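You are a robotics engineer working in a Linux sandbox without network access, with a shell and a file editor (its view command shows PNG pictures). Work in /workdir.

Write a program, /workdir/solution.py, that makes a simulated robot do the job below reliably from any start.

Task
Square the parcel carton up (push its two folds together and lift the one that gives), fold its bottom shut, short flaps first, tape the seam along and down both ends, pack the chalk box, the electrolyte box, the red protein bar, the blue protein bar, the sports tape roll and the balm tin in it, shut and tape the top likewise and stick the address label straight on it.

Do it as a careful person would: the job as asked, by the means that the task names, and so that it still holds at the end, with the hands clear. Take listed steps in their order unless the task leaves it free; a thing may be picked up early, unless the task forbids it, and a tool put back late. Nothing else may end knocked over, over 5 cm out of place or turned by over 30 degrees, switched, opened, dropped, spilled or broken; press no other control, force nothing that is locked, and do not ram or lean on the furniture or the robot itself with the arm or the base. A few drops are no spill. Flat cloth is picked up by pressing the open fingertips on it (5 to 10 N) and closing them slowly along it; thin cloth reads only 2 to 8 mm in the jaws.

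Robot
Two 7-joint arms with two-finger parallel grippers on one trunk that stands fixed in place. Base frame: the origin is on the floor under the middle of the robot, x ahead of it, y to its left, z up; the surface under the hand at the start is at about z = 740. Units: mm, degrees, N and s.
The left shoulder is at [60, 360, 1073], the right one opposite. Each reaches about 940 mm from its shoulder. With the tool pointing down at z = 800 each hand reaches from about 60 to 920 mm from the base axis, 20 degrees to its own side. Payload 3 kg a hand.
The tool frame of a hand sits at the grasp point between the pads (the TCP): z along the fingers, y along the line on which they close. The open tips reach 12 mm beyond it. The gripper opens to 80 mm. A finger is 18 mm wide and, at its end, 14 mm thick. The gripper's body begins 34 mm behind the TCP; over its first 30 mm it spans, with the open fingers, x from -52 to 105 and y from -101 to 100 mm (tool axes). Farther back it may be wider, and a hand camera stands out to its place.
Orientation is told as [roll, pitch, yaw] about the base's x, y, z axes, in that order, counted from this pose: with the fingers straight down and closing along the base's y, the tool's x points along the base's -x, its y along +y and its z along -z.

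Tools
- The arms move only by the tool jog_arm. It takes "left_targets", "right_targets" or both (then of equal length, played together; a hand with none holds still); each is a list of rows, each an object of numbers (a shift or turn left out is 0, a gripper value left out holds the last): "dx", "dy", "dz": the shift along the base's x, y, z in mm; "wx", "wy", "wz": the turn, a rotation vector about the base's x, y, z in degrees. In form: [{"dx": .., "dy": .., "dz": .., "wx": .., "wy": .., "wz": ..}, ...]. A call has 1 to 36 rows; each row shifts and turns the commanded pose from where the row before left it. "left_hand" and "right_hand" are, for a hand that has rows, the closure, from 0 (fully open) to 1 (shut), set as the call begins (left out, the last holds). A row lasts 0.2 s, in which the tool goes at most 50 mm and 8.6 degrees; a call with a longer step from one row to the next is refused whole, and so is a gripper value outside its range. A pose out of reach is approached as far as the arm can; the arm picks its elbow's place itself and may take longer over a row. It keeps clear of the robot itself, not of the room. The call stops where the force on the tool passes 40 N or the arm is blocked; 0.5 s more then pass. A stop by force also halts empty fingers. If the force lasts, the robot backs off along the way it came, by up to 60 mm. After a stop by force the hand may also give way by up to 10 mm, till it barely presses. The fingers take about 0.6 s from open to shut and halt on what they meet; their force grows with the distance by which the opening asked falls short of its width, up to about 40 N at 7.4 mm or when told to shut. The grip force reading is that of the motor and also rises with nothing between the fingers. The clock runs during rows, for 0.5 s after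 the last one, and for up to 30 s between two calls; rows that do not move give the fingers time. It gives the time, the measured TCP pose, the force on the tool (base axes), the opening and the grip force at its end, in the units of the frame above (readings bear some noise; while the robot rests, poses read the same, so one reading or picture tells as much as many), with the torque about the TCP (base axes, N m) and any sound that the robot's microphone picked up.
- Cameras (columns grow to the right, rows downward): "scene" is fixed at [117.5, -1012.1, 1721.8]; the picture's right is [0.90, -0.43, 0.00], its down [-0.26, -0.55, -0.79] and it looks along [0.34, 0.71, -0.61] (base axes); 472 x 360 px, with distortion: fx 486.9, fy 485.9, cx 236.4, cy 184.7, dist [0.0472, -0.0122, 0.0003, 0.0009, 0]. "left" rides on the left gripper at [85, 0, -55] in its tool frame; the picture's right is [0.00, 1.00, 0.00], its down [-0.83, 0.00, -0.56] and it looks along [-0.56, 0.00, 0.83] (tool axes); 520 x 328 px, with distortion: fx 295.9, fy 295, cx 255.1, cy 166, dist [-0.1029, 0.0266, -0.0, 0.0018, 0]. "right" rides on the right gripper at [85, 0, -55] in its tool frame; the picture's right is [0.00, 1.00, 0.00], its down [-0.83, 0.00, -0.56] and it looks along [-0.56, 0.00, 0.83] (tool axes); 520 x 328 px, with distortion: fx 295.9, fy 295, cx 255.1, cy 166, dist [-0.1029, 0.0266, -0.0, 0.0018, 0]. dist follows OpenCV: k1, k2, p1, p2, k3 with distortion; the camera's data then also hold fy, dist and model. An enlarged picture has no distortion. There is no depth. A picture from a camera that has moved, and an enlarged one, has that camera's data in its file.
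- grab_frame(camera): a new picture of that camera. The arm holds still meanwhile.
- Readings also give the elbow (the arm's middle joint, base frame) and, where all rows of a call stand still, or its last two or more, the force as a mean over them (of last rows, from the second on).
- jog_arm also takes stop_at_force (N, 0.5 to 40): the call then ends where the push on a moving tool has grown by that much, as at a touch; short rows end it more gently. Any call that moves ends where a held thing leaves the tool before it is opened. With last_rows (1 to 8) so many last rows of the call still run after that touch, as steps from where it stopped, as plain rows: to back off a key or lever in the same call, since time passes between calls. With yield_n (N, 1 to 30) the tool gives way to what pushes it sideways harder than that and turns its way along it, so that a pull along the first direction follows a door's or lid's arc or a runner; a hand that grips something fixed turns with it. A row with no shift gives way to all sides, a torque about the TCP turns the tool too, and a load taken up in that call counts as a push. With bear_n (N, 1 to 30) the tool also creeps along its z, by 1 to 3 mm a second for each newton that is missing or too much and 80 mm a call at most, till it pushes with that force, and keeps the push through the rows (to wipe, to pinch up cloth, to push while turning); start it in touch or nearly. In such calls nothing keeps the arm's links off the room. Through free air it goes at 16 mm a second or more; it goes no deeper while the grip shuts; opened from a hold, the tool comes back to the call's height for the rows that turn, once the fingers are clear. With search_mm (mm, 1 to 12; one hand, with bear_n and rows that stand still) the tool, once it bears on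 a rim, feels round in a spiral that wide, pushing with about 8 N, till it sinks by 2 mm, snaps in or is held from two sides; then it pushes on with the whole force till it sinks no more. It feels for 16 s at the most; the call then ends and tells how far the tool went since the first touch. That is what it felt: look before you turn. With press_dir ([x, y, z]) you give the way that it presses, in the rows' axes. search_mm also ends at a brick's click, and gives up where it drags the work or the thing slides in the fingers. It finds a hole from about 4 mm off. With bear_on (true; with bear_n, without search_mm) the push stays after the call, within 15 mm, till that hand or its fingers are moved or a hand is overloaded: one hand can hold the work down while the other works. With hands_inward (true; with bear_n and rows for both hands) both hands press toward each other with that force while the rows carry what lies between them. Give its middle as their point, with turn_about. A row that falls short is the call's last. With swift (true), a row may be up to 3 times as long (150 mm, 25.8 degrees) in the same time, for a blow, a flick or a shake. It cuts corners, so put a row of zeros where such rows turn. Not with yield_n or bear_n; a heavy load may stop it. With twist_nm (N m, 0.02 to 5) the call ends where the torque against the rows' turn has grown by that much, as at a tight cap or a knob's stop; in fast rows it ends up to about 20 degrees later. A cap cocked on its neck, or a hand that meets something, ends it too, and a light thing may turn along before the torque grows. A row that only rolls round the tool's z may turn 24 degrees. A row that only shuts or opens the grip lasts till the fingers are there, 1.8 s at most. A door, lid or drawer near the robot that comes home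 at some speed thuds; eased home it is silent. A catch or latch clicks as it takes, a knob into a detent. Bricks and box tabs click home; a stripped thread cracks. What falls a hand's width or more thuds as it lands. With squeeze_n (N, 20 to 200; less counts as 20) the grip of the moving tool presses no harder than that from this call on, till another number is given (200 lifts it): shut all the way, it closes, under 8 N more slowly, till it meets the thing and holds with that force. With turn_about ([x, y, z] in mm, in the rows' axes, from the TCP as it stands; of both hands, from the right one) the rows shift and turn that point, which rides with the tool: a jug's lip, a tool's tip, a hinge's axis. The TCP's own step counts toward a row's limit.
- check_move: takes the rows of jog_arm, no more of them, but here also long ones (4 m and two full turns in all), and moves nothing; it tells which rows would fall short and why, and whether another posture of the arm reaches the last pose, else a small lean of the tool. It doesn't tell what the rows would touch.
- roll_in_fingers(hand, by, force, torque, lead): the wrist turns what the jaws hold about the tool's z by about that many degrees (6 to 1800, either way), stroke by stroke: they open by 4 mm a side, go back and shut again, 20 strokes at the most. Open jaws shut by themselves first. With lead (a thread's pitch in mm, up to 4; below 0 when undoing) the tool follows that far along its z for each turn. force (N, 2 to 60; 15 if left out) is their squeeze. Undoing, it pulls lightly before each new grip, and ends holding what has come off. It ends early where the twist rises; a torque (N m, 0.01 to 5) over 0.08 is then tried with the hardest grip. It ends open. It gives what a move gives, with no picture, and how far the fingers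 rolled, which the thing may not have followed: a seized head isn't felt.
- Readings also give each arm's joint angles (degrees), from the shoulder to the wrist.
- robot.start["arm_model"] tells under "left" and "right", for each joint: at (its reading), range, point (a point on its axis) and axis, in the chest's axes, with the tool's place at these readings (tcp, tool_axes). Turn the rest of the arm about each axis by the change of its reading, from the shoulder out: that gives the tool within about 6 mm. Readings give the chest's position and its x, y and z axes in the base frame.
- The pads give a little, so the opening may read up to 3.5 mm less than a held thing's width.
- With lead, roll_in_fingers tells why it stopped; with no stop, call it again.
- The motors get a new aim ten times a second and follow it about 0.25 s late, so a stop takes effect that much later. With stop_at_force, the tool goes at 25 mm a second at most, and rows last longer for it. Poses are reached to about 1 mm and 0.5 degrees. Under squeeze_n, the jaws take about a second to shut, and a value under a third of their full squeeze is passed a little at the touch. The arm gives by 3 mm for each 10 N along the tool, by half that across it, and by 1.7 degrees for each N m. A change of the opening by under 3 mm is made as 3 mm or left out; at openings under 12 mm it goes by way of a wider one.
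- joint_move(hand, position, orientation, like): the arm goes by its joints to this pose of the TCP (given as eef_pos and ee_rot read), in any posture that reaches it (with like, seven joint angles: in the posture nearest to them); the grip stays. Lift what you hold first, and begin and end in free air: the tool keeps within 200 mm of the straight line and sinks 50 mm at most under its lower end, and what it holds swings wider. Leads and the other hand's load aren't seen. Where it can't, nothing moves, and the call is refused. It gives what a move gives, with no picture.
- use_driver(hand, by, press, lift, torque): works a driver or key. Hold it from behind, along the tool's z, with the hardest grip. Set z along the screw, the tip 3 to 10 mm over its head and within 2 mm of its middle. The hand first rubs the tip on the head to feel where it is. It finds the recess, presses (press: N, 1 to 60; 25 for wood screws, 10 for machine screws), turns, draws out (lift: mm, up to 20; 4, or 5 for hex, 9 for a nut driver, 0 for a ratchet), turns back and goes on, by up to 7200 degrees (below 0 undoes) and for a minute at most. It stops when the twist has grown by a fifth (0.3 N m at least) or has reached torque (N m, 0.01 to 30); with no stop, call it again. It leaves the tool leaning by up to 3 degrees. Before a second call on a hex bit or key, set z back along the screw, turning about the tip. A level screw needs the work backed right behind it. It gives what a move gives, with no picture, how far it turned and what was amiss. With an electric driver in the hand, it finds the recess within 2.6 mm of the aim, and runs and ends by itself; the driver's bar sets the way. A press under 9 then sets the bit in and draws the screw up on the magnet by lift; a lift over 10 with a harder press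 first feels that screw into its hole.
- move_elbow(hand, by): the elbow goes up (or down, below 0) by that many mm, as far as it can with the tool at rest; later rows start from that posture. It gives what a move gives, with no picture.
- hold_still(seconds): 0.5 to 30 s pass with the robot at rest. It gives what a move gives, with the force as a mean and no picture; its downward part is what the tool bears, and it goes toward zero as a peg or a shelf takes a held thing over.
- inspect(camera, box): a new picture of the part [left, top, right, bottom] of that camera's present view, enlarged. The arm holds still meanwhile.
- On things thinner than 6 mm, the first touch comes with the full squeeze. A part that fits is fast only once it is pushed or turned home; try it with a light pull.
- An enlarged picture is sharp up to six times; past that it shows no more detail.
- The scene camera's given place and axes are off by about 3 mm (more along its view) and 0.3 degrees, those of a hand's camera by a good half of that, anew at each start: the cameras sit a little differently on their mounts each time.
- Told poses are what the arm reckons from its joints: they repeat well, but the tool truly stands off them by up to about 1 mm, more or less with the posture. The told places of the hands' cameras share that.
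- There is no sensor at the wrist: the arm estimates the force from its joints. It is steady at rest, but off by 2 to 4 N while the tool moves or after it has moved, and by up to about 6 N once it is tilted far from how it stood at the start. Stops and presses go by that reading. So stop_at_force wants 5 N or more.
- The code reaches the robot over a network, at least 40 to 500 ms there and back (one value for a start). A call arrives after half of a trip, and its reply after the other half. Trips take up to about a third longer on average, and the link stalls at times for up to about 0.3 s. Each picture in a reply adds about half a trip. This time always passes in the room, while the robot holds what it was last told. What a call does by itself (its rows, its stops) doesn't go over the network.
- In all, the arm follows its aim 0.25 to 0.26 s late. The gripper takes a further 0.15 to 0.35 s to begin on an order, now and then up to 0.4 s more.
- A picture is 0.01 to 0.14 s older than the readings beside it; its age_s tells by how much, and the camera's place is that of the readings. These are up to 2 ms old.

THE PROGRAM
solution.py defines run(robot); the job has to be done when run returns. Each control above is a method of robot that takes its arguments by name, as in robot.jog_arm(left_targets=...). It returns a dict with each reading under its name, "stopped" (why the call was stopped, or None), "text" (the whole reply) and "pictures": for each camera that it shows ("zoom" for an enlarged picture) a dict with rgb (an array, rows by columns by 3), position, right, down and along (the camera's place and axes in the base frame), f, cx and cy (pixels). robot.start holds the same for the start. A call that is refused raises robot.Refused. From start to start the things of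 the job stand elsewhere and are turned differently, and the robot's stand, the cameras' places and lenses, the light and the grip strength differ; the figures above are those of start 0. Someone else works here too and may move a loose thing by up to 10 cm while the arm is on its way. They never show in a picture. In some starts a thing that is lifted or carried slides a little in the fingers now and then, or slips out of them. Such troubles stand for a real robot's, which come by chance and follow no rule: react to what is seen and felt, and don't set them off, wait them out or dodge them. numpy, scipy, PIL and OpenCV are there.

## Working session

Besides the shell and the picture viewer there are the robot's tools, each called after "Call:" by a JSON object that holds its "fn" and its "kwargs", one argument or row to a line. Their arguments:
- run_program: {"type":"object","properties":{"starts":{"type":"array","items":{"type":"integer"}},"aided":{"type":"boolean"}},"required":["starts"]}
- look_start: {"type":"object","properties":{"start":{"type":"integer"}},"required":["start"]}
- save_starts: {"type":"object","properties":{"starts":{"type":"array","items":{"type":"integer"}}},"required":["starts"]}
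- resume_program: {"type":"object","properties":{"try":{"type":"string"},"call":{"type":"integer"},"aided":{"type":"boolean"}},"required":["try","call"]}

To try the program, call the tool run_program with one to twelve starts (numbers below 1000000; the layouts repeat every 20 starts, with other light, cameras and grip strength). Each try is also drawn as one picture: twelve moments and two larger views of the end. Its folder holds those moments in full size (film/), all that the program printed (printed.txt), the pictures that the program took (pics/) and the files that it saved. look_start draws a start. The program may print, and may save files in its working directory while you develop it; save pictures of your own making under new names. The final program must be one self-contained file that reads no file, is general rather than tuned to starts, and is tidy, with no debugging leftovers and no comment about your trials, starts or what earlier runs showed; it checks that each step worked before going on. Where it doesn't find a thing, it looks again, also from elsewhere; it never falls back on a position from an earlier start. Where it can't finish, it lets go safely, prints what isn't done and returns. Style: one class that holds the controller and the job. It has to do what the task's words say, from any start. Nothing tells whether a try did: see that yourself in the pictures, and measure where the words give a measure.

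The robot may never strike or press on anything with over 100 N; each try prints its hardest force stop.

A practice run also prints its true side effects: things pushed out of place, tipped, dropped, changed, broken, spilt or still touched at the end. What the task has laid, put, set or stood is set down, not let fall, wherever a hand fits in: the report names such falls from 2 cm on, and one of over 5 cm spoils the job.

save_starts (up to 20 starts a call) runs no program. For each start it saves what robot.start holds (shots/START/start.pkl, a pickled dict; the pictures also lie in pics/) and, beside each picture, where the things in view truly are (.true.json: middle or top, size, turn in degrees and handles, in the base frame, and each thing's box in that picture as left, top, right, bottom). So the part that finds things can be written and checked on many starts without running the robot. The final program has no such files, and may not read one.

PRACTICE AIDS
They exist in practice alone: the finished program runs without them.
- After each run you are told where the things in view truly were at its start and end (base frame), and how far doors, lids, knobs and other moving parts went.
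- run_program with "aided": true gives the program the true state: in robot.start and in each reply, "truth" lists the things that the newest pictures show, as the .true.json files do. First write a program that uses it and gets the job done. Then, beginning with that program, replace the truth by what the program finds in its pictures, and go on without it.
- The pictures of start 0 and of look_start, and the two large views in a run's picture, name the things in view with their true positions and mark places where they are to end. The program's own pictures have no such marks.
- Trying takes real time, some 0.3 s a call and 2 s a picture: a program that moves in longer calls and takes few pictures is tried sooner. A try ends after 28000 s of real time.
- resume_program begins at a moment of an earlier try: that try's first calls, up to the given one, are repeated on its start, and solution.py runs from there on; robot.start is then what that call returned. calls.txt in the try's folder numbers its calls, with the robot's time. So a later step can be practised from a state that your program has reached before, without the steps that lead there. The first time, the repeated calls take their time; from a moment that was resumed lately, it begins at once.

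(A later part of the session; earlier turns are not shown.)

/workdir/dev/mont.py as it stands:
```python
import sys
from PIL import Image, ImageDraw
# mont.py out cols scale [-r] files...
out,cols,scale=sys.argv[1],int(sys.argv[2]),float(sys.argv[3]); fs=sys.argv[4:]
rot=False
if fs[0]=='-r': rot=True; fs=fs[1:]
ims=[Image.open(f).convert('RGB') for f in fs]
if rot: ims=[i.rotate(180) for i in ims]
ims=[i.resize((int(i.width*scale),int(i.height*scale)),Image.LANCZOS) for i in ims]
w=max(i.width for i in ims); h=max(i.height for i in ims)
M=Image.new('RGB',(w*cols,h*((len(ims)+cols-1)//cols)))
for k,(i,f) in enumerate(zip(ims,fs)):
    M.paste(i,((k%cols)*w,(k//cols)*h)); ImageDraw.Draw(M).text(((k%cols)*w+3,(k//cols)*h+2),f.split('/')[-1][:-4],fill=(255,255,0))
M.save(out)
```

```bash
cd /workdir && cat src/c_see.py; cat dev/dbg.py; cat dev/mk.py
```

```text
# ---- seeing ----

TINTS = {   # log(red / green) and log(blue / green), once the camera's cast is taken out
    "table": [(-0.22, 0.115), (-0.29, 0.14)],
    "grey": [(0, 0)],
    "card": [(0.19, -0.275), (0.25, -0.4)],
    "red": [(0.3, 0), (0.6, 0), (1, -0.05)],
    "green": [(-0.25, -0.2), (-0.5, -0.35), (-0.8, -0.6)],
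    "blue": [(-0.25, 0.3), (-0.45, 0.48), (-0.75, 0.58)],
    "purple": [(0.2, 0.3), (0.28, 0.6)],
    "yellow": [(0.12, -0.6), (0.17, -0.9), (0.2, -1.4)],
    "orange": [(0.35, -0.6), (0.42, -0.85)],
    "white": [], "black": [], "hidden": []}
COLOURS = list(TINTS)
FINGER = [block(25, 21, -12, 13, (0, 7)), np.vstack([block(25, 18, -12, 0, (0, 10)), block(28, 28, -40, -25, (0, 18))])]


def tints(picture):
    """A picture's lens, and the tint and the lightness of each pixel once it is freed of distortion."""
    K = np.array([[picture["f"], 0, picture["cx"]], [0, picture["fy"], picture["cy"]], [0, 0, 1]])
    rgb = cv2.undistort(picture["rgb"], K, np.array(picture["dist"]))
    logs = np.log(cv2.GaussianBlur(rgb.astype(np.float32), (0, 0), 0.9) + 4)
    return K, logs[..., ::2] - logs[..., 1:2], logs[..., 1]


def rise(profile):
    """Where a profile rises most steeply."""
    slope = np.gradient(profile)
    around = np.argmax(slope[3:-3]) + np.arange(7)
    return np.average(around, weights=slope[around].clip(0) ** 2 + 1e-9)


def calibrate(pictures):
    """A hand camera's colour cast, the table's lightness in it, and how far it sits off its given place.

    The pictures show the table, and the wide open fingers, whose dark tips tell where the camera sits.
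    """
    lenses, tint, light = map(np.array, zip(*map(tints, pictures)))
    table = (tint[..., 0] < -0.1) & (tint[..., 1] > -0.05)
    (f, _, cx), (_, _, cy) = lenses[0][:2]
    mean = np.exp(light).mean(0)

    def span(centre, a, b):
        return slice(int(centre + f * a), int(centre + f * b))

    rows, left, right = span(cy, 0.23, 0.345), span(cx, -0.44, -0.31), span(cx, 0.31, 0.45)
    top = rows.start + np.mean([rise(-mean[rows, span(cx, a, a + 0.05)].mean(1)) for a in (-0.5, 0.45)])
    profile = mean[span(top, 0.065, 0.1)].mean(0)
    left, right = left.start + rise(profile[left]), right.start + rise(-profile[right])
    depth = 75.8 * f / (right - left)
    off = vec((cx - (left + right) / 2) * depth / f, 26.9 - (top - cy) * (depth - 3) / f, 100 - depth)
    return np.median(tint[table], axis=0) - TINTS["table"][0], np.median(light[table]), off * (abs(off).max() < 6)


def sort_colours(picture, calibration, hand, opening):
    """A view: the picture of a hand at a pose, with each pixel sorted under one of the colours."""
    cast, lightness, off = calibration
    K, tint, light = tints(picture)
    kinds, samples = zip(*[(k, t) for k, name in enumerate(COLOURS) for t in TINTS[name]])
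    colour = np.array(kinds, np.uint8)[((tint[:, :, None] - cast - samples) ** 2).sum(3).argmin(2)]
    grey = colour == COLOURS.index("grey")
    colour[grey & (light > lightness + 0.3)] = COLOURS.index("white")
    colour[(grey & (light < lightness - 0.6)) | (light < lightness - 1.5)] = COLOURS.index("black")
    axes = np.array([picture["right"], picture["down"], picture["along"]])
    view = View(colour, picture["position"] + off @ axes, K @ axes)
    for side in (1, -1):
        for part in FINGER:
            outline = project(view, hand[0] + ((part + Y * opening / 2) * (1, side, 1)) @ hand[1].T)
            cv2.fillConvexPoly(colour, cv2.convexHull(outline.astype(np.int32)), COLOURS.index("hidden"))
    return view


def carried(view, now, then):
    """A hand's view, as if the hand and what it holds were still at an earlier pose."""
    turn = then[1] @ now[1].T
    return View(view.colour, then[0] + turn @ (view.eye - now[0]), view.lens @ turn.T)


def project(view, points):
    p = (points - view.eye) @ view.lens.T
    return p[..., :2] / np.maximum(p[..., 2:], 5)


def ground(view, pixels, height):
    """Where the rays of these pixels meet the level at a height over the table."""
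    rays = np.c_[pixels, np.ones(len(pixels))] @ np.linalg.inv(view.lens).T
    return view.eye + rays * (TABLE + height - view.eye[2]) / np.minimum(rays[:, 2:], -0.05)


def shows(view, *colours):
    return np.isin(view.colour, [COLOURS.index(c) for c in colours])


def patches(view, colours, height, least, most):
    """The places, at a height, of the largest patches in these colours whose area in square mm lies in a range."""
    mask = cv2.morphologyEx(shows(view, *colours).astype(np.uint8), cv2.MORPH_OPEN, np.ones((3, 3)))
    stats, middles = cv2.connectedComponentsWithStats(mask)[2:]
    places = ground(view, middles[1:], height)
    areas = stats[1:, 4] * abs(np.cross(*[ground(view, middles[1:] + d, height) - places for d in np.eye(2)])[:, 2])
    return [places[k] for k in np.argsort(-areas) if least < areas[k] < most][:8]


def silhouette(view, parts, pose):
    """A window of a view around convex parts at a pose, and how far they cover each pixel in it, up to 255."""
    outlines = [project(view, placed(part, pose)) for part in parts]
    points, size = np.vstack(outlines), view.colour.shape[::-1]
    low = np.clip(points.min(0) - 8, 0, np.subtract(size, 1)).astype(int)
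    high = np.clip(points.max(0) + 9, low + 1, size).astype(int)
    cover = np.zeros((high - low)[::-1], np.uint8)
    for outline in outlines:
        cv2.fillConvexPoly(cover, cv2.convexHull(((outline - low) * 16).astype(np.int32)), 255, cv2.LINE_AA, 4)
    return np.s_[low[1]:high[1], low[0]:high[0]], cover


def share(view, parts, pose, *colours):
    """How much of what is seen of convex parts at a pose shows these colours."""
    window, cover = silhouette(view, parts, pose)
    seen = (cover > 127) & ~shows(view, "hidden")[window]
    return shows(view, *colours)[window][seen].sum() / (seen.sum() + 20)


def fit(views, thing, guess, rigid=False):
    """Moves a thing's silhouette from a guess to where it covers its colours best.

    Gives the quality of the match, up to 1, and the pose; what follows the yaw in it are the shape's arguments,
    which a rigid fit leaves as they are.
    """
    values = np.array([thing.weights[c] for c in COLOURS], np.float32)
    evidence = [cv2.GaussianBlur(values[view.colour], (0, 0), 1) for view in views]

    def cost(free):
        pose = np.r_[free, guess[len(free):]]
        parts = thing.shape(*pose[3:])
        found = [silhouette(view, parts, pose) for view in views]
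        return abs(pose - guess).sum() - sum((e[w] * cover).sum() for e, (w, cover) in zip(evidence, found)) / 255

    free = vec(*guess[:3 if rigid else None])
    for size in (12, -6, 3, -1.5):
        simplex = free + size * np.vstack([0 * free, np.eye(len(free))])
        free = minimize(cost, free, method="Nelder-Mead",
                        options=dict(initial_simplex=simplex, xatol=abs(size) / 12, fatol=np.inf)).x
    pose = np.r_[free, guess[len(free):]]
    right = wrong = 0
    for view, e in zip(views, evidence):
        window, cover = silhouette(view, thing.shape(*pose[3:]), pose)
        inside = cover > 127
        ring = (cv2.dilate(cover, np.ones((15, 15))) > 127) & (cv2.dilate(cover, np.ones((3, 3))) < 128)
        right += e[window][inside].clip(0).sum()
        wrong += -e[window][inside].clip(None, 0).sum() + e[window][ring].clip(0).sum()
    return right / (right + wrong + 40), pose


def search(view, thing):
    """All matches of a thing in a view, as fit gives them; a small thing must be in full view and lie on the table."""
    matches = []
    for place in patches(view, *thing.patch):
        for start in thing.starts:
            quality, pose = fit([view], thing, np.r_[place[:2] + start[:2], start[2:]])
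            if thing.ground:
                points = project(view, placed(np.vstack(thing.shape()), pose))
                whole = points.min() > 0 and (points < view.colour.shape[::-1]).all()
                window, cover = silhouette(view, thing.shape(), pose)
                around = (cover < 128) & ~shows(view, "hidden")[window]
                quality *= whole * (shows(view, "hidden")[window][cover > 127].sum() < 0.2 * (cover > 127).sum())
                quality *= min(1, shows(view, "table", "card")[window][around].sum() / (around.sum() + 1) / thing.ground)
            matches.append((quality, pose))
    return matches


def table_corners(views):
    """The near right and the far left corner of the table, as far as views show it within reach."""
    grid = np.moveaxis(np.mgrid[250:950:10, -700:700:10, TABLE:TABLE + 1][..., 0], 0, -1)
    bare = np.zeros(grid.shape[:2], np.uint8)
    for view in views:
        mask = cv2.morphologyEx(shows(view, "table").astype(np.uint8), cv2.MORPH_OPEN, np.ones((7, 7)))
        bare |= cv2.remap(mask, project(view, grid).astype(np.float32), None, cv2.INTER_NEAREST)
    labels, stats = cv2.connectedComponentsWithStats(bare, connectivity=4)[1:3]
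    return np.percentile(grid[labels == 1 + np.argmax(stats[1:, 4]), :2], [1, 99], axis=0)


# ---- the things ----

ON_LEGS, UPRIGHT = 189, 105         # the height of the carton's upper hinges: on its open top flaps, or on its bottom
GUN_GRIP = vec(-45, -17.5, 29)      # in the gun's axes: x toward the roller, y toward the blade's side
GUN_ROLLER = vec(141.5, -50.5, 29)
GUN_TOOL = rot(Y, -24) @ np.diag([1.0, -1.0, -1.0])
GUN_HULL = np.vstack([disc(116, 0, 58, (35, 8.5))[::3], block(26, 26, 0, 56, GUN_ROLLER[:2]),
                      [(-155, -17, 12), (-100, -17, 12), (90, -20, 0)]])
GUN_HAND = GUN_GRIP + hull(50) @ GUN_TOOL.T
BRACE_POSTURE = (-30, 42, 65, 105, -3, 68, -116)
TAPE_POSTURE = (-86, 58, 98, 131, -112, 16, 70)
PARK_POSTURE = (10, -38, -4, 135, 6, 78, -64)

# The items go on two piles, one on each side of the seam: floor is the height that one lies at, middle and reach
# are how far its middle and the TCP are off the seam, and tilt is how far the fingers lean toward the near wall.
ITEMS = {
    "chalk box": Item(70, 50, 34, "white", 1, 4, 46, 23, -3),
    "electrolyte box": Item(82, 46, 26, "green", -1, 4, 38, 38, 12),
    "red protein bar": Item(90, 32, 19, "red", -1, 30, 36, 37, 12),
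    "blue protein bar": Item(90, 32, 19, "blue", -1, 49, 36, 37, 12),
    "sports tape roll": Item(52, 52, 25, "purple", 1, 38, 40, 36, 10),
    "balm tin": Item(52, 52, 22, "yellow", 1, 63, 40, 38, 12)}


def weights(rest, **given):
    """How much each colour speaks for a thing."""
    return {**dict.fromkeys(COLOURS, rest), "table": -1, "hidden": 0, **given}


def tube(slant, height):
    """The four walls of the carton, sheared to a slant and standing on end."""
    corners = [121.5 * i * X + 87.5 * j * level(slant) for i, j in ((1, 1), (1, -1), (-1, -1), (-1, 1))]
    return [np.array([a, b, a + Z * height, b + Z * height]) for a, b in zip(corners, corners[1:] + corners[:1])]


def lying_tube(slant):
    return [wall[:, [0, 2, 1]] + (0, -135.5, 1.5 + 87.5 * sin(slant)) for wall in tube(slant, 271)]


def flap(top, outward, angle):
    """The flap on the side with this heading, folded in by an angle."""
    reach, width = (121.5, 170) if outward % 180 == 0 else (87, 240)
    out, side = level(outward), level(outward + 90)
    return np.array([out * reach + side * k * width / 2 + Z * (top - 2) + r * (Z * cos(angle) - out * sin(angle))
                     for k in (-1, 1) for r in (0, 85)])


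def open_carton(top, *angles):
    """The walls, with the near and the far flap and, if there are four angles, the left and the right one."""
    return [block(246, 177, 0, top - 2)] + [flap(top, *both) for both in zip((90, 270, 0, 180), angles)]


def carton(shape, starts, length, width, height):
    return Thing(shape, weights(-0.2, card=1, orange=0.3, yellow=0), (["card"], height / 2, 15000, 1e6), starts,
                 [(0, 0, length / 2, width / 2, 0, height, 0)], 0, 0.85)


def item(it):
    round_one = it.length == it.width
    parts = [disc(it.length, 0, it.height) if round_one else block(it.length, it.width, 0, it.height)]
    printed = dict(white=0, grey=int(it.colour == "white"), black=0)
    return Thing(lambda: parts, weights(-1, **{**printed, it.colour: 1}), ([it.colour], it.height / 2, 300, 12000),
                 [(0, 0, yaw) for yaw in ((0,) if round_one else (0, 60, 120))],
                 [(0, 0, it.length / 2, it.width / 2, 0, it.height, 0)], 0.6, 0.76 if it.colour == "white" else 0.65)


FLAT = carton(lambda: [block(410, 101, 0, 9), block(404, 271, 0, 9)], [(0, 0, -90)], 410, 271, 12)
LYING_TUBE = carton(lying_tube, [(0, 0, -90, 45)], 370, 271, 150)
STANDING_TUBE = carton(partial(tube, height=271), [(0, 0, 115, 50), (0, 0, 115, 90)], 330, 180, 271)
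ON_ITS_SIDE = carton(lambda: [block(246, 189, 0, 177)], [(0, 0, -70)], 246, 189, 177)
OPEN = {top: carton(partial(open_carton, top), [(0, 0, 115, 0, 0, 0, 0)], 246, 177, top + 84)
        for top in (ON_LEGS, UPRIGHT)}
HALF_OPEN = {top: thing._replace(starts=[(0, 0, 115, 0, 0)]) for top, thing in OPEN.items()}
SHUT = {top: carton(lambda top=top: [block(246, 177, 0, top)], [(0, 0, 115)], 246, 177, top) for top in OPEN}
THINGS = {
    "carton": FLAT,
    "tape gun": Thing(lambda: [disc(75, 53, 54, (35, 8.5)), block(130, 21, 12, 46, (-87, -17.5))],
                      weights(-0.5, red=1), (["red"], 53, 3000, 9000), [(-35, -8, 0)],
                      [(-88, -17.5, 65, 11, 0, 46, 0), (35, 8.5, 0, 0, 55, 56, 0), (135, -42, 8, 8, 12, 55, 0)], 0.2, 0.85),
    "label": Thing(lambda: [block(114, 76, 75, 75)], weights(-1, white=1, grey=-0.1), (["white"], 75, 3000, 12000),
                   [(0, 0, 0)], [(26, 0, 59, 60, 0, 75, 0), (0, 0, 57, 38, 0, 75, 0)], 0.05, 0.9),
    "leaflet": Thing(lambda: [np.vstack([block(0, 420, 0, 0, (-96, 0)), block(0, 420, 265, 265)])],
                     weights(0, white=1, card=0.5, orange=0.5), (["white"], 0, 15000, 1e6), [(0, 0, 0)],
                     [(0, 0, 96, 215, 0, 265, 0.36)], 0, 0.92),
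    **{name: item(it) for name, it in ITEMS.items()}}

SURVEY = [((480, 400), (480, -400)), ((760, 380), (740, -80)), ((700, 60), (700, -460))]   # for each hand to look at
BEST_SITE = vec(520, -20, TABLE)
OUTLINE = np.vstack([block(246, width, 0, 0) for width in (177, 90, 0)] + [block(120, 177, 0, 0)])
WORK_ROOM = np.vstack([   # the outermost places of the carton and of the hands at work on it, in its axes
    block(364, 132, 0, 0), block(310, 166, 0, 0), block(250, 196, 0, 0), block(120, 196, 0, 0),
    *[block(60, width, 42, 42, (-200, 0)) for width in (60, 140, 210)],
    [(-262, -88, 55), (-275, 112, 65), (-387, -95, 111), (-376, -148, 217), (-251, -189, 182), (-175, -189, 160),
     (-124, -189, 207), (48, -206, 113)]])
SEAM = 117                          # the heading of the seam that suits both arms



def leeway(name, pose, sites, work=WORK_ROOM, form=OPEN[UPRIGHT]):
    """How far a thing at a pose keeps from the work at each site, and the hand that takes it from the carton there."""
    hand = placed(disc(190, 60, 60)[:18] if name in ITEMS else GUN_HAND, pose) - sites[:, None] * (1, 1, 0)
    return np.minimum(distance(sites[:, None] + work @ rot(Z, SEAM).T, THINGS[name].bodies, pose).min(1) - 5,
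                      distance(hand, form.bodies, (0, 0, SEAM)).min(1) - 5)


# ---- DEBUG ----
import json, time, pickle, base64, traceback
from PIL import Image
ARM_MODEL = {'left': {'at': [1.29, -12.35, 0.11, 143.59, -0.06, 48.71, 1.34], 'range': [[-164.0, 164.0], [-99.0, 99.0], [-164.0, 164.0], [6.0, 174.0], [-164.0, 164.0], [-33.0, 179.0], [-209.0, 119.0]], 'point': [[60.0, 360.0, 0.0], [60.0, 360.0, 0.0], [-7.6, 361.5, 308.7], [73.0, 359.5, 326.3], [416.0, 351.3, 135.3], [416.0, 351.3, 135.3], [504.1, 349.2, 28.3]], 'axis': [[0.0, 0.0, -1.0], [0.0225, 0.9997, 0.0], [0.2139, -0.0048, -0.9768], [0.0244, 0.9997, 0.0004], [-0.7518, 0.0181, 0.6592], [0.0251, 0.9997, 0.0012], [-0.0009, -0.0012, 1.0]], 'slides': [False, False, False, False, False, False, False], 'tcp': [504.2, 349.3, -71.7], 'tool_axes': [[-1.0, 0.0018, -0.0009], [0.0018, 1.0, 0.0012], [0.0009, 0.0012, -1.0]]}, 'right': {'at': [30.84, -3.15, 4.28, 127.99, 0.32, 55.28, 34.98], 'range': [[-164.0, 164.0], [-99.0, 99.0], [-164.0, 164.0], [6.0, 174.0], [-164.0, 164.0], [-33.0, 179.0], [-209.0, 119.0]], 'point': [[60.0, -360.0, 0.0], [60.0, -360.0, 0.0], [45.1, -368.9, 315.5], [112.5, -321.5, 320.0], [409.2, -113.6, 168.3], [409.2, -113.6, 168.3], [481.1, -63.4, 61.1]], 'axis': [[0.0, 0.0, 1.0], [-0.5126, 0.8586, 0.0], [-0.0471, -0.0281, 0.9985], [-0.5752, 0.818, -0.0041], [0.6726, 0.4701, -0.5715], [-0.5726, 0.8198, 0.0005], [-0.0023, -0.001, -1.0]], 'slides': [False, False, False, False, False, False, False], 'tcp': [480.9, -63.5, -38.9], 'tool_axes': [[-1.0, 0.0008, 0.0023], [0.0008, 1.0, -0.001], [-0.0023, -0.001, -1.0]]}}
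MAXT = 4; PICS = True; JOINTS = (); STOP = None; RESUME = None; TORQUE = ()
PAL = dict(table=(60,90,110),grey=(128,128,128),card=(190,140,90),red=(255,0,0),green=(0,200,0),blue=(0,0,255),purple=(170,0,220),yellow=(255,255,0),orange=(255,130,0),white=(255,255,255),black=(0,0,0),hidden=(255,170,200))
SHAPES = dict(FLAT=FLAT, LYING=LYING_TUBE, STANDING=STANDING_TUBE, SIDE=ON_ITS_SIDE, **{f'{n}{t}': d[t] for n, d in dict(OPEN=OPEN, HALF=HALF_OPEN, SHUT=SHUT).items() for t in d})
def shape_name(t): return [n for n, s in SHAPES.items() if s is t][0]
def log(*a):
    print(*a, file=open('log.txt', 'a'))
class Stop(BaseException): pass
class Proxy:
    def __init__(s, r): s.r = r; s.n = 0; s.start = r.start; s.Refused = r.Refused; s.heard = []; s.T = {}
    def __getattr__(s, name):
        def call(**k):
            s.n += 1
            try: rep = getattr(s.r, name)(**k)
            except s.Refused as w: log('   refused', name, str(w)[:100]); raise
            s.heard += [l.split(':', 1)[-1].strip() for l in rep['text'].split('\n') if 'heard' in l]
            if name == 'grab_frame': s.T = {t['name']: t for t in rep.get('truth', [])}
            if rep['stopped'] and not k.get('stop_at_force'): log('   STOPPED #%d' % s.n, name, rep['stopped'][:150])
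            return rep
        return call
def _keep(pic, name):
    Image.fromarray(pic['rgb']).save(f'{name}.png')
    json.dump({k: (v.tolist() if isinstance(v, np.ndarray) else v) for k, v in pic.items() if k != 'rgb'}, open(f'{name}.json', 'w'))
def _state(self):
    return dict(n=self.robot.n, cameras=self.cameras, poses=self.poses, shape=shape_name(self.things['carton']), site=self.site, loads={h: tuple(l) for h, l in self.loads.items()}, aim=self.aim,
                extra={k: v for k, v in vars(self).items() if k not in ('robot', 'last', 'arms', 'aim', 'loads', 'cameras', 'things', 'poses', 'site', 'raw', 'steps', 'truths', 'pic')}, model=self.robot.start['arm_model'])
def _trace(self, tag, cam='scene'):
    self.k = getattr(self, 'k', 0) + 1
    if tag.startswith('=='):
        self.step = getattr(self, 'step', -1) + 1
        pickle.dump(_state(self), open(f'state{self.step}.pkl', 'wb'))
        log(tag, 'step', self.step, '#%d' % self.robot.n, 't%.0f' % self.last['clock'])
        if STOP is not None and self.step >= STOP: raise Stop
        return
    T = {}
    if PICS and cam:
        _keep(self.robot.grab_frame(camera=cam)['pictures'][cam], f't{self.k:03d}_' + tag.split()[0]); T = self.robot.T
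    c = T.get('parcel carton', {})
    ang = {''.join(w[0] for w in n.split()[2:]) if not n.startswith('parcel carton b') else 'k' + ''.join(w[0] for w in n.split()[3:]): t['now'] for n, t in T.items() if 'now' in t}
    f = lambda h: str(np.round(self.last[h + '_wrist_force']).astype(int).tolist()).replace(' ', '') + (' T' + str(np.round(self.last[h + '_ft_torque'], 2).tolist()).replace(' ', '') if h in TORQUE else '') + ' o%.1f' % self.opening(h) + ' m%.0f' % np.degrees(np.minimum(self.joints(h) - self.arms[h].low, self.arms[h].high - self.joints(h))).min()
    log(f'{self.k}', tag, '#%d t%.0f' % (self.robot.n, self.last['clock']), *([[int(x) for x in c['centre']], c.get('yaw'), c.get('tilt')] if c else []), ' '.join(f'{k}={v:.0f}' for k, v in sorted(ang.items()) if abs(v) > 2.5 and abs(v - 90) > 2.5), 'L', f('left'), 'R', f('right'), *dict.fromkeys(self.robot.heard))
    self.robot.heard = []
def _true(self, name, pose):
    T = self.truths
    if name != 'carton':
        t = [t for n, t in T.items() if n.endswith({'label': 'address label'}.get(name, name))]
        return '' if not t or name == 'leaflet' else 'err %.1f %.1f %.1f' % (*(pose[:2] - t[0]['centre'][:2]), wrap(pose[2] - t[0]['yaw'], 90))
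    s = shape_name(self.things[name]); cs = []; ss = []
    if s == 'FLAT' and 'parcel carton' in T:
        t = T['parcel carton']; return 'err %.1f %.1f %.1f' % (*(pose[:2] - t['centre'][:2] - 85 * level(t['yaw'])[:2]), wrap(pose[2] - t['yaw'], 90))
    if s[:4] in ('OPEN', 'HALF', 'SHUT'):
        for n, t in T.items():
            if 'flap' in n and 'pivot' in t:
                ax = unit(vec(*t['axis'][:2], 0)); long = n.split()[2] in ('front', 'back'); nr = np.cross(ax, Z)
                cs.append(min([vec(*t['pivot'][:2], 0) + k * nr * (87 if long else 121.5) for k in (1, -1)], key=lambda p: np.linalg.norm(p[:2] - pose[:2])))
                if long: ss.append(wrap(pose[2] - heading(ax), 180))
        if cs: return 'err %.1f %.1f %.1f' % (*(pose[:2] - np.mean(cs, 0)[:2]), np.mean(ss) if ss else np.nan)
    return ' '.join('%.0f' % t['now'] for n, t in T.items() if 'now' in t and 'flap' not in n)
def _seen(self, name, quality, pose, views):
    self.k = getattr(self, 'k', 0) + 1
    thing = self.things[name]
    log(f'{self.k}   see', shape_name(thing) if name == 'carton' else name, 'q%.2f' % quality, None if pose is None else pose.round().astype(int).tolist(), '' if pose is None else _true(self, name, pose), '' if quality >= thing.least else 'FAIL')
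    if len(views) <= 2:
        ims = []
        for v in views:
            im = np.array([PAL[c] for c in COLOURS], np.uint8)[v.colour]; raw = self.raw.get(id(v.colour), im).copy()
            if pose is not None:
                w, c = silhouette(v, thing.shape(*pose[3:]), pose); m = (c > 127).astype(np.uint8); e = m - cv2.erode(m, np.ones((3, 3))); im[w][e > 0] = raw[w][e > 0] = (0, 255, 255)
            ims.append(np.vstack([raw, im]))
        Image.fromarray(np.hstack(ims)).save(f's{self.k:03d}_{name.split()[0]}.png')
        pickle.dump(dict(name=name, shape=shape_name(self.things['carton']), pose=pose, before=self.poses.get(name), views=[tuple(v) for v in views], truth=self.truths), open(f's{self.k:03d}.pkl', 'wb'))
        self.truths = {}
_snap = Packer.snap; _look = Packer.look
def _snap2(self, hand):
    pic = _snap(self, hand); self.truths.update(self.robot.T); self.pic = pic
    return pic
def _look2(self, hand):
    v = _look(self, hand); p = self.pic
    self.raw = dict(list(self.raw.items())[-3:]); self.raw[id(v.colour)] = cv2.undistort(p['rgb'], np.array([[p['f'], 0, p['cx']], [0, p['fy'], p['cy']], [0, 0, 1]]), np.array(p['dist'])); del self.pic
    return v
def _planned(self, hand, room, path):
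    if room < 8: log('      plan', hand, 'room %.0f' % room, path[0][0].round())
_move = Packer.move; _tj = Packer.turn_joints
def _move2(self, *a, **k):
    try: return _move(self, *a, **k)
    finally:
        for h in JOINTS:
            if h in k: log('      q', h[0], np.degrees(self.joints(h)).round().astype(int).tolist(), self.pose(h)[0].round().astype(int).tolist())
def _tj2(self, hand, goal, *a):
    _tj(self, hand, goal, *a)
    if hand in JOINTS: log('      J', np.degrees(goal).round().astype(int).tolist(), '->', np.degrees(self.joints(hand)).round().astype(int).tolist())
def _trouble(self):
    log('TROUBLE', *[f'{f.name}:{f.lineno}' for f in traceback.extract_tb(__import__('sys').exc_info()[2])][1:-1], repr(__import__('sys').exc_info()[1])[:200]); self.trace('trouble')
    for h in HANDS: log('    ', h, self.pose(h)[0].round().astype(int).tolist(), np.degrees(self.joints(h)).round().astype(int).tolist())
    self.troubles = getattr(self, 'troubles', 0) + 1
    if self.troubles > MAXT: raise Stop
def _inside(self, name, view, spots):
    self.k += 1; c, s, far = self.place('carton'); t = [t for n, t in self.truths.items() if n.endswith(name)]
    log(self.k, '  inside', name, [(int((p - c) @ s), int((p - c) @ far)) for p in spots][:3], *[('true', int((t['centre'] - c) @ s), int((t['centre'] - c) @ far), int(t['centre'][2] - TABLE), int(wrap(t['yaw'] - heading(s), 90)), t['tilt']) for t in t])
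    Image.fromarray(np.vstack([self.raw[id(view.colour)], np.array([PAL[c] for c in COLOURS], np.uint8)[view.colour]])).save(f's{self.k:03d}_inside.png'); self.truths = {}
Packer.trace = _trace; Packer.seen = _seen; Packer.planned = _planned; Packer.snap = _snap2; Packer.look = _look2; Packer.move = _move2; Packer.turn_joints = _tj2; Packer.trouble = _trouble; Packer.inside = _inside
def begin(robot):
    S = pickle.loads(base64.b64decode(RESUME)) if RESUME else None
    if 'arm_model' not in robot.start: robot.start['arm_model'] = S['model'] if S else ARM_MODEL
    b = Packer(Proxy(robot)); b.raw = {}; b.truths = {}
    if S:
        b.robot.n = S['n']; b.things['carton'] = SHAPES[S['shape']]; vars(b).update(S['extra']); b.step -= 1
        for k in ('cameras', 'poses', 'site', 'aim'): setattr(b, k, S[k])
        b.loads = {h: Load(*l) for h, l in S['loads'].items()}
        steps = b.steps; first = b.step + 1; b.steps = lambda: steps()[first:]
    return b
def run(robot):
    b = begin(robot); t0 = time.process_time()
    try: b.run()
    except Stop: pass
    except Exception: log(traceback.format_exc()); raise
    log('end t%.0f cpu %.0f' % (b.last['clock'], time.process_time() - t0))
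#!/usr/bin/env python3
"""mk.py [stop=N] [resume=runs/NNN_startX:step] [set='python'] [extra=file]"""
import sys,glob,base64,pickle,ast
o=dict(a.split('=',1) for a in sys.argv[1:])
s=''.join(open(f).read() for f in sorted(glob.glob('/workdir/src/[a-y]_*.py')))+open('/workdir/dev/dbg.py').read()
if 'stop' in o: s+=f"STOP = {o['stop']}\n"
if 'resume' in o:
    d,k=o['resume'].split(':'); b=open(f'/workdir/runs/{d}/state{k}.pkl','rb').read()
    s+=f"RESUME = {base64.b64encode(b)!r}\n"; print('resume try',d,'call',pickle.loads(b)['n'])
if 'set' in o: s+=o['set']+'\n'
if 'extra' in o: s+=open(o['extra']).read()
ast.parse(s); open('/workdir/solution.py','w').write(s)
```

```bash
cd /workdir && cut -c1-200 runs/082_start42/log.txt
```

```text
== find the things step 0 #0 t0
2   see FLAT q1.00 [639, -22, -90] err 0.9 -2.1 -0.1 
3   see tape gun q0.97 [639, -306, 2]  
4   see leaflet q0.99 [1012, -24, 0]  
5   see label q0.98 [715, -466, 0] err 1.6 -0.9 0.1 
6   see balm tin q0.90 [612, 273, 0] err 3.7 -3.2 6.1 
7   see sports tape roll q0.82 [779, 350, 0] err 2.1 -1.5 -41.0 
8   see blue protein bar q0.87 [463, 340, 84] err 1.1 -4.9 -0.6 
9   see red protein bar q0.93 [499, 229, 45] err -0.7 -4.1 0.2 
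10   see electrolyte box q0.95 [666, 392, 64] err 1.7 -1.5 -0.2 
11   see chalk box q0.93 [783, 227, 41] err 1.7 -2.9 -1.7 
12 site [580. -10.] room 102 reach 0 #10 t11  L [0,0,0] o79.9 m53 R [-2,-1,1] T[0.25,-0.31,-0.14] o79.9 m75
== make room step 1 #10 t11
== open the carton step 2 #10 t11
15 pressed #16 t26 kw=178 L [-6,2,16] o65.3 m48 R [-1,0,0] T[0.14,-0.25,-0.13] o79.9 m75
16 slid #18 t28 kw=178 L [-2,-6,13] o66.0 m50 R [-1,0,0] T[0.15,-0.25,-0.13] o79.9 m75
17   see FLAT q0.99 [638, -1, -90] err 0.3 0.7 -0.3 
18   see FLAT q0.96 [637, -1, -91] err -1.2 0.7 -0.9 
19 squeezed #37 t55 [640, 84, 742] -90.0 0 kw=178 L [0,24,3] o63.0 m59 R [-2,-24,2] T[-0.02,-0.32,0.06] o5.9 m59
20 open #39 t62 [639, -44, 751] -90.0 4 kw=93 lw=87 rw=87 L [-3,2,-2] o63.0 m46 R [-1,-3,1] T[0.26,-0.25,-0.11] o5.9 m57
21 back #42 t91 [640, 33, 742] -91.0 0 kw=134 lw=46 rw=46 L [-1,0,1] o63.0 m58 R [-1,-2,0] T[0.34,-0.19,-0.05] o5.9 m55
22   see LYING q0.99 [640, -42, -91, 34]  
== square it step 3 #50 t103
24   see LYING q0.98 [640, -40, -91, 34] 148 32 32 
25 left pinched #60 t120 kw=141 lw=39 rw=39 L [0,0,3] o3.3 m45 R [-1,-2,0] T[0.18,-0.32,-0.12] o5.9 m48
26 turned #63 t128 [484, -21, 883] -63.0 88 kw=126 lw=54 rw=54 L [0,0,-1] o3.3 m70 R [-1,-2,0] T[0.28,-0.32,0.0] o5.9 m48
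27 stands #68 t135 [486, -13, 876] -62.0 90 kw=130 lw=50 rw=50 L [-1,0,0] o40.3 m73 R [-1,-2,0] T[0.19,-0.2,0.0] o5.9 m48
28   see STANDING q0.98 [570, -29, 118, 49] 50 50 
29   see STANDING q0.97 [575, -33, 118, 49] 50 50 130 
30 pinched #85 t160 [487, -14, 876] -62.0 90 kw=131 lw=49 rw=49 L [-1,2,-1] o3.3 m49 R [0,-2,0] T[0.23,-0.12,-0.07] o3.3 m64
31 square #91 t200 [497, -48, 876] -63.0 90 kw=93 lw=87 rw=87 L [-1,1,-1] o40.3 m54 R [0,-2,-1] T[0.23,-0.1,-0.15] o40.3 m72
32   see STANDING q0.99 [578, -14, 117, 90] 87 87 
== fold the bottom shut step 4 #97 t209
34   see OPEN189 q0.99 [579, -14, 118, 0, 1, 0, 5] err 2.7 -1.7 0.9 
35   see OPEN189 q0.98 [578, -13, 117, 0, 1, 0, 5] err 2.0 -1.2 -0.2 
36 short #113 t234 [500, -52, 876] -63.0 90 lbf=120 rbf=119 L [1,-6,2] o0.0 m44 R [-4,2,3] T[0.3,-0.42,-0.38] o0.0 m68
37 shortoff #116 t257 [500, -53, 876] -63.0 90 lbf=73 rbf=72 L [-1,1,-1] o0.0 m31 R [-2,-2,-2] T[0.53,-0.26,-0.52] o0.0 m74
38   see HALF189 q0.97 [581, -14, 118, -2, 2] err 3.1 -0.1 0.2 
39   see HALF189 q0.88 [578, -14, 117, -2, 2] err -0.1 -0.1 -0.0 
40 hold #137 t290 [499, -53, 876] -63.0 90  L [0,0,3] o79.9 m65 R [-4,-3,-2] T[0.38,-0.43,-0.45] o3.3 m59
41 f1 #146 t322 [499, -53, 876] -63.0 90 fbf=38 lbf=87 rbf=85 L [-1,0,-2] o79.9 m43 R [-3,-2,-1] T[0.48,-0.26,-0.52] o30.4 m43
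42 f2 #155 t343 [500, -54, 876] -63.0 90 fbf=46 kbf=45 lbf=87 rbf=87 L [0,1,6] o79.9 m39 R [-4,-4,-2] T[0.48,-0.46,-0.85] o3.3 m61
43 shut #161 t352 [500, -54, 876] -63.0 90  L [-1,1,13] o64.0 m38 R [-3,-4,-2] T[0.65,-0.32,-0.58] o30.4 m60
== tape the bottom step 5 #161 t352
45   see SHUT189 q0.98 [578, -17, 116] err 0.6 -2.4 -0.8 
46   see tape gun q0.98 [637, -306, 2] err -0.4 0.3 0.2 
47   see tape gun q0.97 [637, -306, 2] err -0.4 0.0 0.3 
48 lifted aside 0 #177 t378  L [0,0,12] o64.4 m38 R [0,-2,-4] T[0.12,-0.03,0.01] o22.1 m32
49 inhand 0.64 [-2.2 24.5  5.8] #183 t387 [500, -54, 876] -63.0 90  L [-1,1,14] o64.4 m38 R [0,-4,-6] T[0.31,-0.75,0.39] o22.1 m40
50 wall 4 #185 t392  L [-1,1,14] o64.4 m38 R [2,-6,-6] T[0.02,-0.79,0.5] o22.1 m26
51 wall 7 #186 t392  L [-1,1,14] o64.4 m38 R [1,-8,-6] T[-0.11,-0.87,0.46] o22.1 m26
52 wall 10 #187 t394  L [-1,0,13] o64.4 m38 R [0,-8,-5] T[-0.31,-0.86,0.47] o22.4 m26 rip
53 up #189 t396 [500, -54, 876] -63.0 90  L [-1,1,13] o64.4 m38 R [0,-8,-6] T[-0.12,-0.78,0.37] o22.4 m30
54 top #192 t401 [500, -54, 876] -63.0 90  L [-1,1,13] o64.4 m38 R [0,-5,1] T[0.65,-0.54,0.5] o22.1 m35 snap, rip rip, rip
55 brace #199 t412  L [-4,2,17] o65.7 m47 R [0,-4,1] T[0.68,-0.43,0.4] o22.1 m34
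56 end #200 t416  L [-2,-1,16] o65.7 m47 R [1,-4,1] T[-0.2,-0.81,0.62] o22.1 m44 rip, rip, rip
57 corner #201 t419  L [-2,0,17] o65.7 m47 R [-2,-3,-6] T[0.95,-0.56,0.78] o22.8 m42 rip
58 down #202 t421  L [-2,-1,17] o65.7 m47 R [0,-2,-6] T[0.77,-0.44,0.76] o22.8 m39
59 cut #203 t423  L [-2,-1,17] o65.7 m47 R [-1,-2,-5] T[0.58,-0.56,0.52] o22.8 m39 snap
60   see SHUT189 q0.97 [580, -16, 117] err 2.1 -1.8 -0.1 
61 tape [0.97 0.45 0.97 0.  ] #223 t458 [501, -54, 876] -63.0 90  L [-1,0,0] o66.0 m47 R [-1,-2,-1] T[0.3,-0.39,-0.01] o52.1 m48 rip, snap
== turn the carton over step 6 #223 t458
63   see SHUT189 q0.99 [580, -13, 118] err 1.5 1.4 0.3 
64 clamped #235 t479 [501, -55, 876] -63.0 90  L [-8,11,0] o0.0 m36 R [2,-16,-2] T[0.59,-0.37,-0.75] o49.2 m54
65 tipped #238 t487 [617, 5, 923] -66.0 177  L [-8,11,-1] o0.0 m37 R [1,-17,-2] T[0.45,-0.41,-0.85] o49.2 m28
66 lies #242 t493 [619, 5, 915] -68.0 180  L [-2,-1,0] o0.0 m28 R [-4,-4,-2] T[0.63,-0.28,-0.71] o48.8 m20
67   see SIDE q0.97 [583, -13, -68]  
68   see SIDE q0.97 [583, -5, -70] 90 90 
69   see SIDE q0.98 [583, -4, -70] 90 90 
70 left pinched #261 t524 [620, 5, 916] -68.0 180  L [0,-2,2] o3.3 m58 R [0,-2,-1] T[0.28,-0.29,0.02] o48.8 m48
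71 turned #264 t533 [661, 28, 806] -63.0 93  L [0,0,0] o3.3 m61 R [-1,-2,-1] T[0.23,-0.36,-0.15] o48.8 m48
72 stands #269 t539 [659, 27, 792] -63.0 90  L [0,1,0] o40.3 m67 R [0,-2,-1] T[0.32,-0.28,-0.18] o48.8 m48
73   see OPEN105 q0.98 [584, -13, 117, 1, 2, 3, 1] err 2.9 -0.5 -0.1 
== pack the chalk box step 7 #274 t544
75   see chalk box q0.95 [786, 240, 41] err 4.4 -2.4 -0.1 
76   see chalk box q0.92 [784, 241, 41] err 1.9 -1.0 -0.5 
77   see chalk box q0.82 [784, 241, 41] err 2.1 -0.5 -0.4 
78 room 40 #283 t558  L [-2,0,0] o76.6 m49 R [0,-1,-1] T[0.21,-0.31,0.01] o48.8 m48
79   see OPEN105 q0.99 [584, -10, 117, 1, 2, 3, 1] err 2.2 2.7 -0.5 
80 inhand 0.91 [ 0.7 -1.  -0.1] #293 t571 [659, 27, 792] -63.0 90  L [-1,-1,0] o49.2 m60 R [-1,-2,-1] T[0.19,-0.12,0.11] o48.8 m48
81 in False -0.2 #296 t582 [659, 27, 792] -63.0 90  L [-1,0,0] o49.2 m56 R [0,-1,-1] T[0.31,-0.28,0.0] o48.8 m48
82   inside chalk box [(-338, 203), (13, 41), (342, 39)] ('true', 0, 45, 21, 0, 0)
== pack the electrolyte box step 8 #302 t593
84   see electrolyte box q0.00 None  FAIL
85   inside electrolyte box [] ('true', 324, 253, 13, 37, 0)
86   see electrolyte box q0.98 [665, 392, 64] err 0.7 -2.0 0.0 
87   see electrolyte box q0.97 [665, 393, 64] err 1.2 -0.6 0.1 
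88 room 27 #313 t606  L [-2,0,2] o72.3 m54 R [-1,-2,-1] T[0.43,-0.46,-0.17] o48.8 m48
   STOPPED #318 joint_move stopped (left hand): the held thing left the tool; the commanded pose is now the measured one
TROUBLE pack:1302 put_in:1372 swing:681 _tj2:1537 Trouble('stopped (left hand): the held thing left the tool; the commanded pose is now the measured one')
89 trouble #319 t616 [659, 27, 792] -63.0 90  L [-1,1,0] o14.9 m59 R [0,-2,-1] T[0.27,-0.31,-0.05] o48.8 m48 thud
     left [692, 360, 939] [24, 22, -23, 115, -2, 37, 54]
     right [470, -310, 1232] [12, -30, -8, 126, 9, 78, -67]
90   see electrolyte box q0.00 None  FAIL
91   inside electrolyte box [(265, 222)] ('true', 289, 264, 13, 26, 0)
92   see electrolyte box q0.99 [689, 365, 53] err 0.3 -2.5 -0.1 
93   see electrolyte box q0.98 [690, 367, 53] err 1.3 -1.3 -0.3 
94   see electrolyte box q0.97 [690, 367, 53] err 1.1 -0.9 -0.2 
95 room 16 #340 t648  L [-1,-1,1] o71.6 m57 R [0,-1,0] T[0.22,-0.14,-0.38] o48.8 m47
96   see OPEN105 q0.98 [584, -10, 117, 1, 2, 3, 1] err 2.3 2.6 -0.6 
97 inhand 1.00 [ 0.9 -0.8 -0. ] #352 t667 [659, 27, 792] -63.0 90  L [0,0,-2] o45.2 m78 R [-1,-2,0] T[0.27,-0.29,-0.05] o48.8 m47
98 in False 0.7 #355 t679 [661, 28, 792] -63.0 90  L [-1,0,0] o45.2 m55 R [-1,-2,0] T[0.17,-0.22,-0.2] o48.8 m47
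99   inside electrolyte box [(-18, -10)] ('true', 0, -37, 17, 0, 0)
== pack the red protein bar step 9 #361 t692
101   see red protein bar q0.93 [500, 230, 45] err -0.0 -2.7 0.3 
102   see red protein bar q0.98 [498, 229, 45] err -2.0 -4.2 -0.3 
103   see red protein bar q0.87 [500, 231, 44] err 0.0 -2.0 -0.5 
104 room 19 #372 t707  L [-2,1,1] o58.1 m27 R [-1,-2,0] T[0.19,-0.32,-0.12] o48.8 m47
105   see OPEN105 q0.98 [586, -8, 116, 1, 2, 3, 1] err 2.6 3.0 -0.3 
106 inhand 0.99 [-0.1 -0.9  0.1] #384 t726 [661, 28, 792] -63.0 90  L [-1,1,0] o31.4 m79 R [-1,-1,-1] T[0.26,-0.35,-0.11] o48.8 m47
107 in False 1.8 #387 t737 [663, 29, 792] -63.0 90  L [0,0,2] o31.4 m58 R [-1,-2,0] T[0.35,-0.27,-0.26] o48.8 m47
108   inside red protein bar [(-259, -162), (-300, -50), (-4, -29)] ('true', 0, -38, 39, 0, 0)
== pack the blue protein bar step 10 #393 t751
110   see blue protein bar q0.89 [463, 342, 85] err 0.7 -2.9 0.2 
      plan left room 6 [463. 343. 887.]
111   see blue protein bar q0.93 [463, 339, 85] err 0.5 -6.0 -0.1 
112   see blue protein bar q0.82 [461, 348, 83] err -1.2 3.1 -2.1 
113   see blue protein bar q0.79 [461, 347, 83] err -1.1 2.0 -1.8 
114 room 36 #405 t771  L [-1,0,1] o57.4 m24 R [-1,-1,-1] T[0.3,-0.21,-0.22] o48.8 m47
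   STOPPED #408 jog_arm stopped in row 5 (left hand): the held thing left the tool; the commanded pose is now the measured one
TROUBLE pack:1301 pick:1343 lift:723 _move2:1532 Trouble('stopped in row 5 (left hand): the held thing left the tool; the commanded pose is now the measured one')
115 trouble #409 t778 [663, 29, 792] -63.0 90  L [-2,0,0] o0.0 m25 R [-1,-1,0] T[0.31,-0.2,-0.17] o48.8 m47
     left [461, 346, 787] [29, 18, -24, 149, 54, 24, -142]
     right [470, -311, 1232] [12, -30, -8, 127, 9, 78, -67]
116   see blue protein bar q0.00 None  FAIL
117   inside blue protein bar [(306, 37)] ('true', 374, 48, 9, -31, 0)
118   see blue protein bar q0.95 [463, 343, 85] err -0.0 -6.0 0.3 
119   see blue protein bar q0.82 [462, 352, 84] err -1.3 2.6 -1.1 
120   see blue protein bar q0.79 [461, 351, 84] err -1.6 1.7 -1.2 
121 room 36 #430 t812  L [0,0,0] o57.8 m24 R [0,-1,0] T[0.17,-0.14,-0.14] o48.8 m47
122   see OPEN105 q0.98 [589, -7, 116, 1, 2, 3, 1] err 3.1 3.3 -0.5 
123 inhand 0.92 [-2.9  2.4  0.4] #440 t827 [663, 29, 792] -63.0 90  L [0,0,0] o31.4 m80 R [-1,-2,-1] T[0.3,-0.28,-0.14] o48.8 m47
124 in False 0.3 #443 t837 [667, 31, 792] -64.0 90  L [-1,0,-1] o31.4 m60 R [0,-2,-1] T[0.23,-0.21,-0.28] o48.8 m47
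125   inside blue protein bar [(-11, -6)] ('true', 0, -36, 58, 0, 0)
== pack the sports tape roll step 11 #449 t850
127   see sports tape roll q0.00 None  FAIL
128   inside sports tape roll [] ('true', 237, 327, 12, 14, 0)
129   see sports tape roll q0.81 [778, 351, 0] err 0.6 -0.6 -41.2 
130   see sports tape roll q0.88 [777, 351, 0] err 0.2 -0.6 -41.3 
131 room 47 #460 t863  L [1,0,1] o77.5 m52 R [-1,-2,-1] T[0.44,-0.15,-0.33] o48.8 m47
132   see OPEN105 q0.98 [591, -5, 116, 1, 2, 3, 1] err 2.4 3.1 0.0 
133 inhand 0.94 [ 0.5 -1.2  8.5] #470 t878 [667, 31, 792] -64.0 90  L [0,-1,1] o50.5 m57 R [-1,-2,-1] T[0.46,-0.2,-0.15] o48.8 m47
134 in False 0.7 #473 t888 [667, 31, 792] -64.0 90  L [-1,1,1] o50.5 m55 R [-1,-3,-1] T[0.39,-0.21,-0.14] o48.8 m47
135   inside sports tape roll [(-2, 40)] ('true', 0, 41, 50, 43, 0)
== pack the balm tin step 12 #479 t898
137   see balm tin q0.86 [611, 274, 0] err 3.4 -1.8 6.1 
138   see balm tin q0.91 [611, 275, 2] err 3.2 -0.9 7.7 
139   see balm tin q0.80 [616, 276, 2] err 8.3 -0.3 7.7 
140 room 29 #490 t914  L [-1,1,1] o78.5 m43 R [-1,-1,-1] T[0.31,-0.34,-0.19] o48.8 m47
141   see OPEN105 q0.98 [592, -4, 116, 1, 2, 3, 1] err 2.5 3.3 -0.1 
142 inhand 0.65 [ 9.1 -0.1  0. ] #502 t932 [667, 31, 792] -64.0 90  L [0,0,0] o50.5 m58 R [-1,-2,0] T[0.22,-0.25,-0.16] o48.8 m47
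143 in False 0.3 #505 t941 [667, 31, 792] -64.0 90  L [0,1,1] o50.5 m56 R [-2,-1,0] T[0.18,-0.33,-0.01] o48.8 m47
144   inside balm tin [(-1, 33)] ('true', 0, 33, 74, -7, 0)
== fold the top shut step 13 #511 t951
146   see OPEN105 q0.97 [592, -8, 116, 0, 1, 4, 1] err 3.1 0.2 0.2 
147   see OPEN105 q0.97 [591, -6, 116, 0, 1, 4, 1] err 1.6 1.4 0.3 
148 short #528 t978 [667, 30, 792] -64.0 90 ltf=120 rtf=119 L [2,-4,1] o0.0 m50 R [-5,1,4] T[0.34,-0.5,-0.51] o0.0 m57
149 shortoff #531 t1002 [667, 30, 792] -64.0 90 ltf=72 rtf=72 L [-2,0,-1] o0.0 m32 R [-2,-2,-1] T[0.24,-0.31,-0.51] o0.0 m68
150   see HALF105 q0.96 [592, -9, 116, -2, 1] err 3.4 -0.8 0.0 
151   see HALF105 q0.96 [589, -8, 116, -2, 1] err 0.3 0.1 0.1 
152 hold #552 t1034 [667, 30, 792] -64.0 90  L [-2,2,3] o79.5 m58 R [-3,-4,-1] T[0.57,-0.27,-0.65] o3.3 m61
153 f1 #561 t1066 [667, 30, 792] -64.0 90 ktf=38 ltf=86 rtf=86 L [-2,0,-1] o79.9 m40 R [-4,-3,-2] T[0.49,-0.28,-0.55] o30.4 m44
154 f2 #570 t1086 [666, 30, 792] -64.0 90 ftf=45 ktf=46 ltf=87 rtf=87 L [-1,0,5] o79.9 m39 R [-4,-5,-3] T[0.58,-0.46,-0.73] o3.3 m52
155 shut #576 t1097 [666, 30, 792] -64.0 90  L [-2,-1,14] o63.7 m38 R [-3,-4,-4] T[0.64,-0.42,-0.57] o30.4 m54
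== tape the top step 14 #576 t1097
157   see SHUT105 q0.98 [589, -10, 115] err 1.0 -1.5 -0.6 
158   see tape gun q0.98 [637, -305, 3] err 0.4 0.1 0.5 
159   see tape gun q0.97 [637, -305, 3] err 0.2 0.4 0.7 
160 lifted aside 0 #592 t1123  L [-2,1,14] o64.0 m38 R [0,-1,-6] T[0.16,-0.1,-0.09] o22.1 m32
161 inhand 0.71 [-3.4 25.4  5.5] #598 t1132  L [-1,1,14] o64.0 m38 R [-2,-5,-6] T[0.32,-0.7,0.45] o22.1 m30
162 wall 4 #600 t1137  L [-2,1,14] o64.0 m38 R [1,-6,-7] T[-0.13,-0.84,0.3] o22.1 m14
163 wall 7 #601 t1138  L [-1,1,14] o64.0 m38 R [0,-8,-6] T[-0.23,-0.94,0.43] o22.1 m15 rip
164 up #603 t1140  L [-1,1,14] o64.0 m38 R [0,-7,-6] T[-0.16,-0.81,0.32] o22.4 m18
165 top #606 t1146  L [-1,0,14] o64.0 m38 R [0,-6,-2] T[0.55,-0.45,0.41] o22.1 m20 snap, rip rip, rip
166 brace #613 t1157  L [-6,3,18] o65.0 m39 R [-1,-4,-2] T[0.55,-0.49,0.44] o22.1 m20 rip
167 end #614 t1161  L [-6,2,18] o65.0 m39 R [1,-4,-1] T[-0.16,-0.78,0.46] o22.1 m29 rip, rip, rip
168 corner #615 t1164  L [-5,2,18] o65.3 m39 R [-1,-2,-6] T[0.7,-0.34,0.57] o22.4 m27 rip
169 down #616 t1166  L [-5,2,18] o65.3 m39 R [-1,-1,-6] T[0.96,-0.45,0.42] o22.8 m25
170 cut #617 t1168  L [-5,2,18] o65.3 m39 R [-1,-2,-6] T[0.57,-0.47,0.38] o22.8 m24 snap
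171   see SHUT105 q0.96 [591, -10, 116] err 2.5 -1.8 0.1 
172 tape [0.97 0.4  0.97 0.  ] #639 t1205 [667, 30, 792] -64.0 90  L [-1,0,2] o65.7 m47 R [0,-3,0] T[0.35,-0.11,-0.02] o52.1 m48
== stick the label on step 15 #639 t1205
174   see label q0.98 [714, -466, 0] err 0.5 -1.3 0.1 
175 label 1 #648 t1220 [667, 30, 792] -64.0 90  L [-1,1,1] o65.7 m47 R [-5,-1,8] T[0.25,-0.68,0.06] o5.3 m41
176 peeled #650 t1225 [667, 30, 792] -64.0 90  L [-1,2,2] o65.7 m47 R [0,-2,-1] T[0.14,-0.29,0.06] o0.3 m38
      plan left room -13 [493.  87. 950.]
177   see SHUT105 q0.98 [590, -11, 116] err 1.2 -2.7 -0.4 
178 over #661 t1240 [667, 30, 792] -64.0 90  L [-1,1,-1] o29.7 m29 R [-2,-3,-2] T[0.53,-0.32,-0.57] o0.3 m60
179 press #665 t1248  L [-2,0,7] o29.4 m43 R [-3,-3,-2] T[0.67,-0.29,-0.41] o0.3 m62
180 end #680 t1294 [669, 28, 792] -63.0 90  L [0,0,1] o49.8 m47 R [-1,-2,-2] T[0.42,-0.29,-0.18] o16.2 m47
end t1294 cpu 40
```

```bash
cd /workdir && ls runs/082_start42 | grep -v '^[st][0-9]' ; ls runs/082_start42/film; cat runs/082_start42/printed.txt | head -30; python3 dev/mont.py /tmp/m.png 3 1.2 runs/082_start42/t053_up.png runs/082_start42/t054_top.png runs/082_start42/t061_tape.png runs/082_start42/t164_up.png runs/082_start42/t165_top.png runs/082_start42/t172_tape.png
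```

```text
calls.txt
film
film.png
log.txt
pics
printed.txt
solution.py
state0.pkl
state1.pkl
state10.pkl
state11.pkl
state12.pkl
state13.pkl
state14.pkl
state15.pkl
state2.pkl
state3.pkl
state4.pkl
state5.pkl
state6.pkl
state7.pkl
state8.pkl
state9.pkl
00_0s.png
01_62s.png
02_143s.png
03_234s.png
04_393s.png
05_493s.png
06_600s.png
07_778s.png
08_1002s.png
09_1087s.png
10_1146s.png
11_1294s.png
Trouble in trying to pack the electrolyte box: stopped (left hand): the held thing left the tool; the commanded pose is now the measured one
The left hand does not get clear: the electrolyte box is not in the fingers
Trouble in trying to pack the blue protein bar: stopped in row 5 (left hand): the held thing left the tool; the commanded pose is now the measured one
The left hand does not get clear: the blue protein bar is not in the fingers
The parcel is packed, taped and labelled.
```

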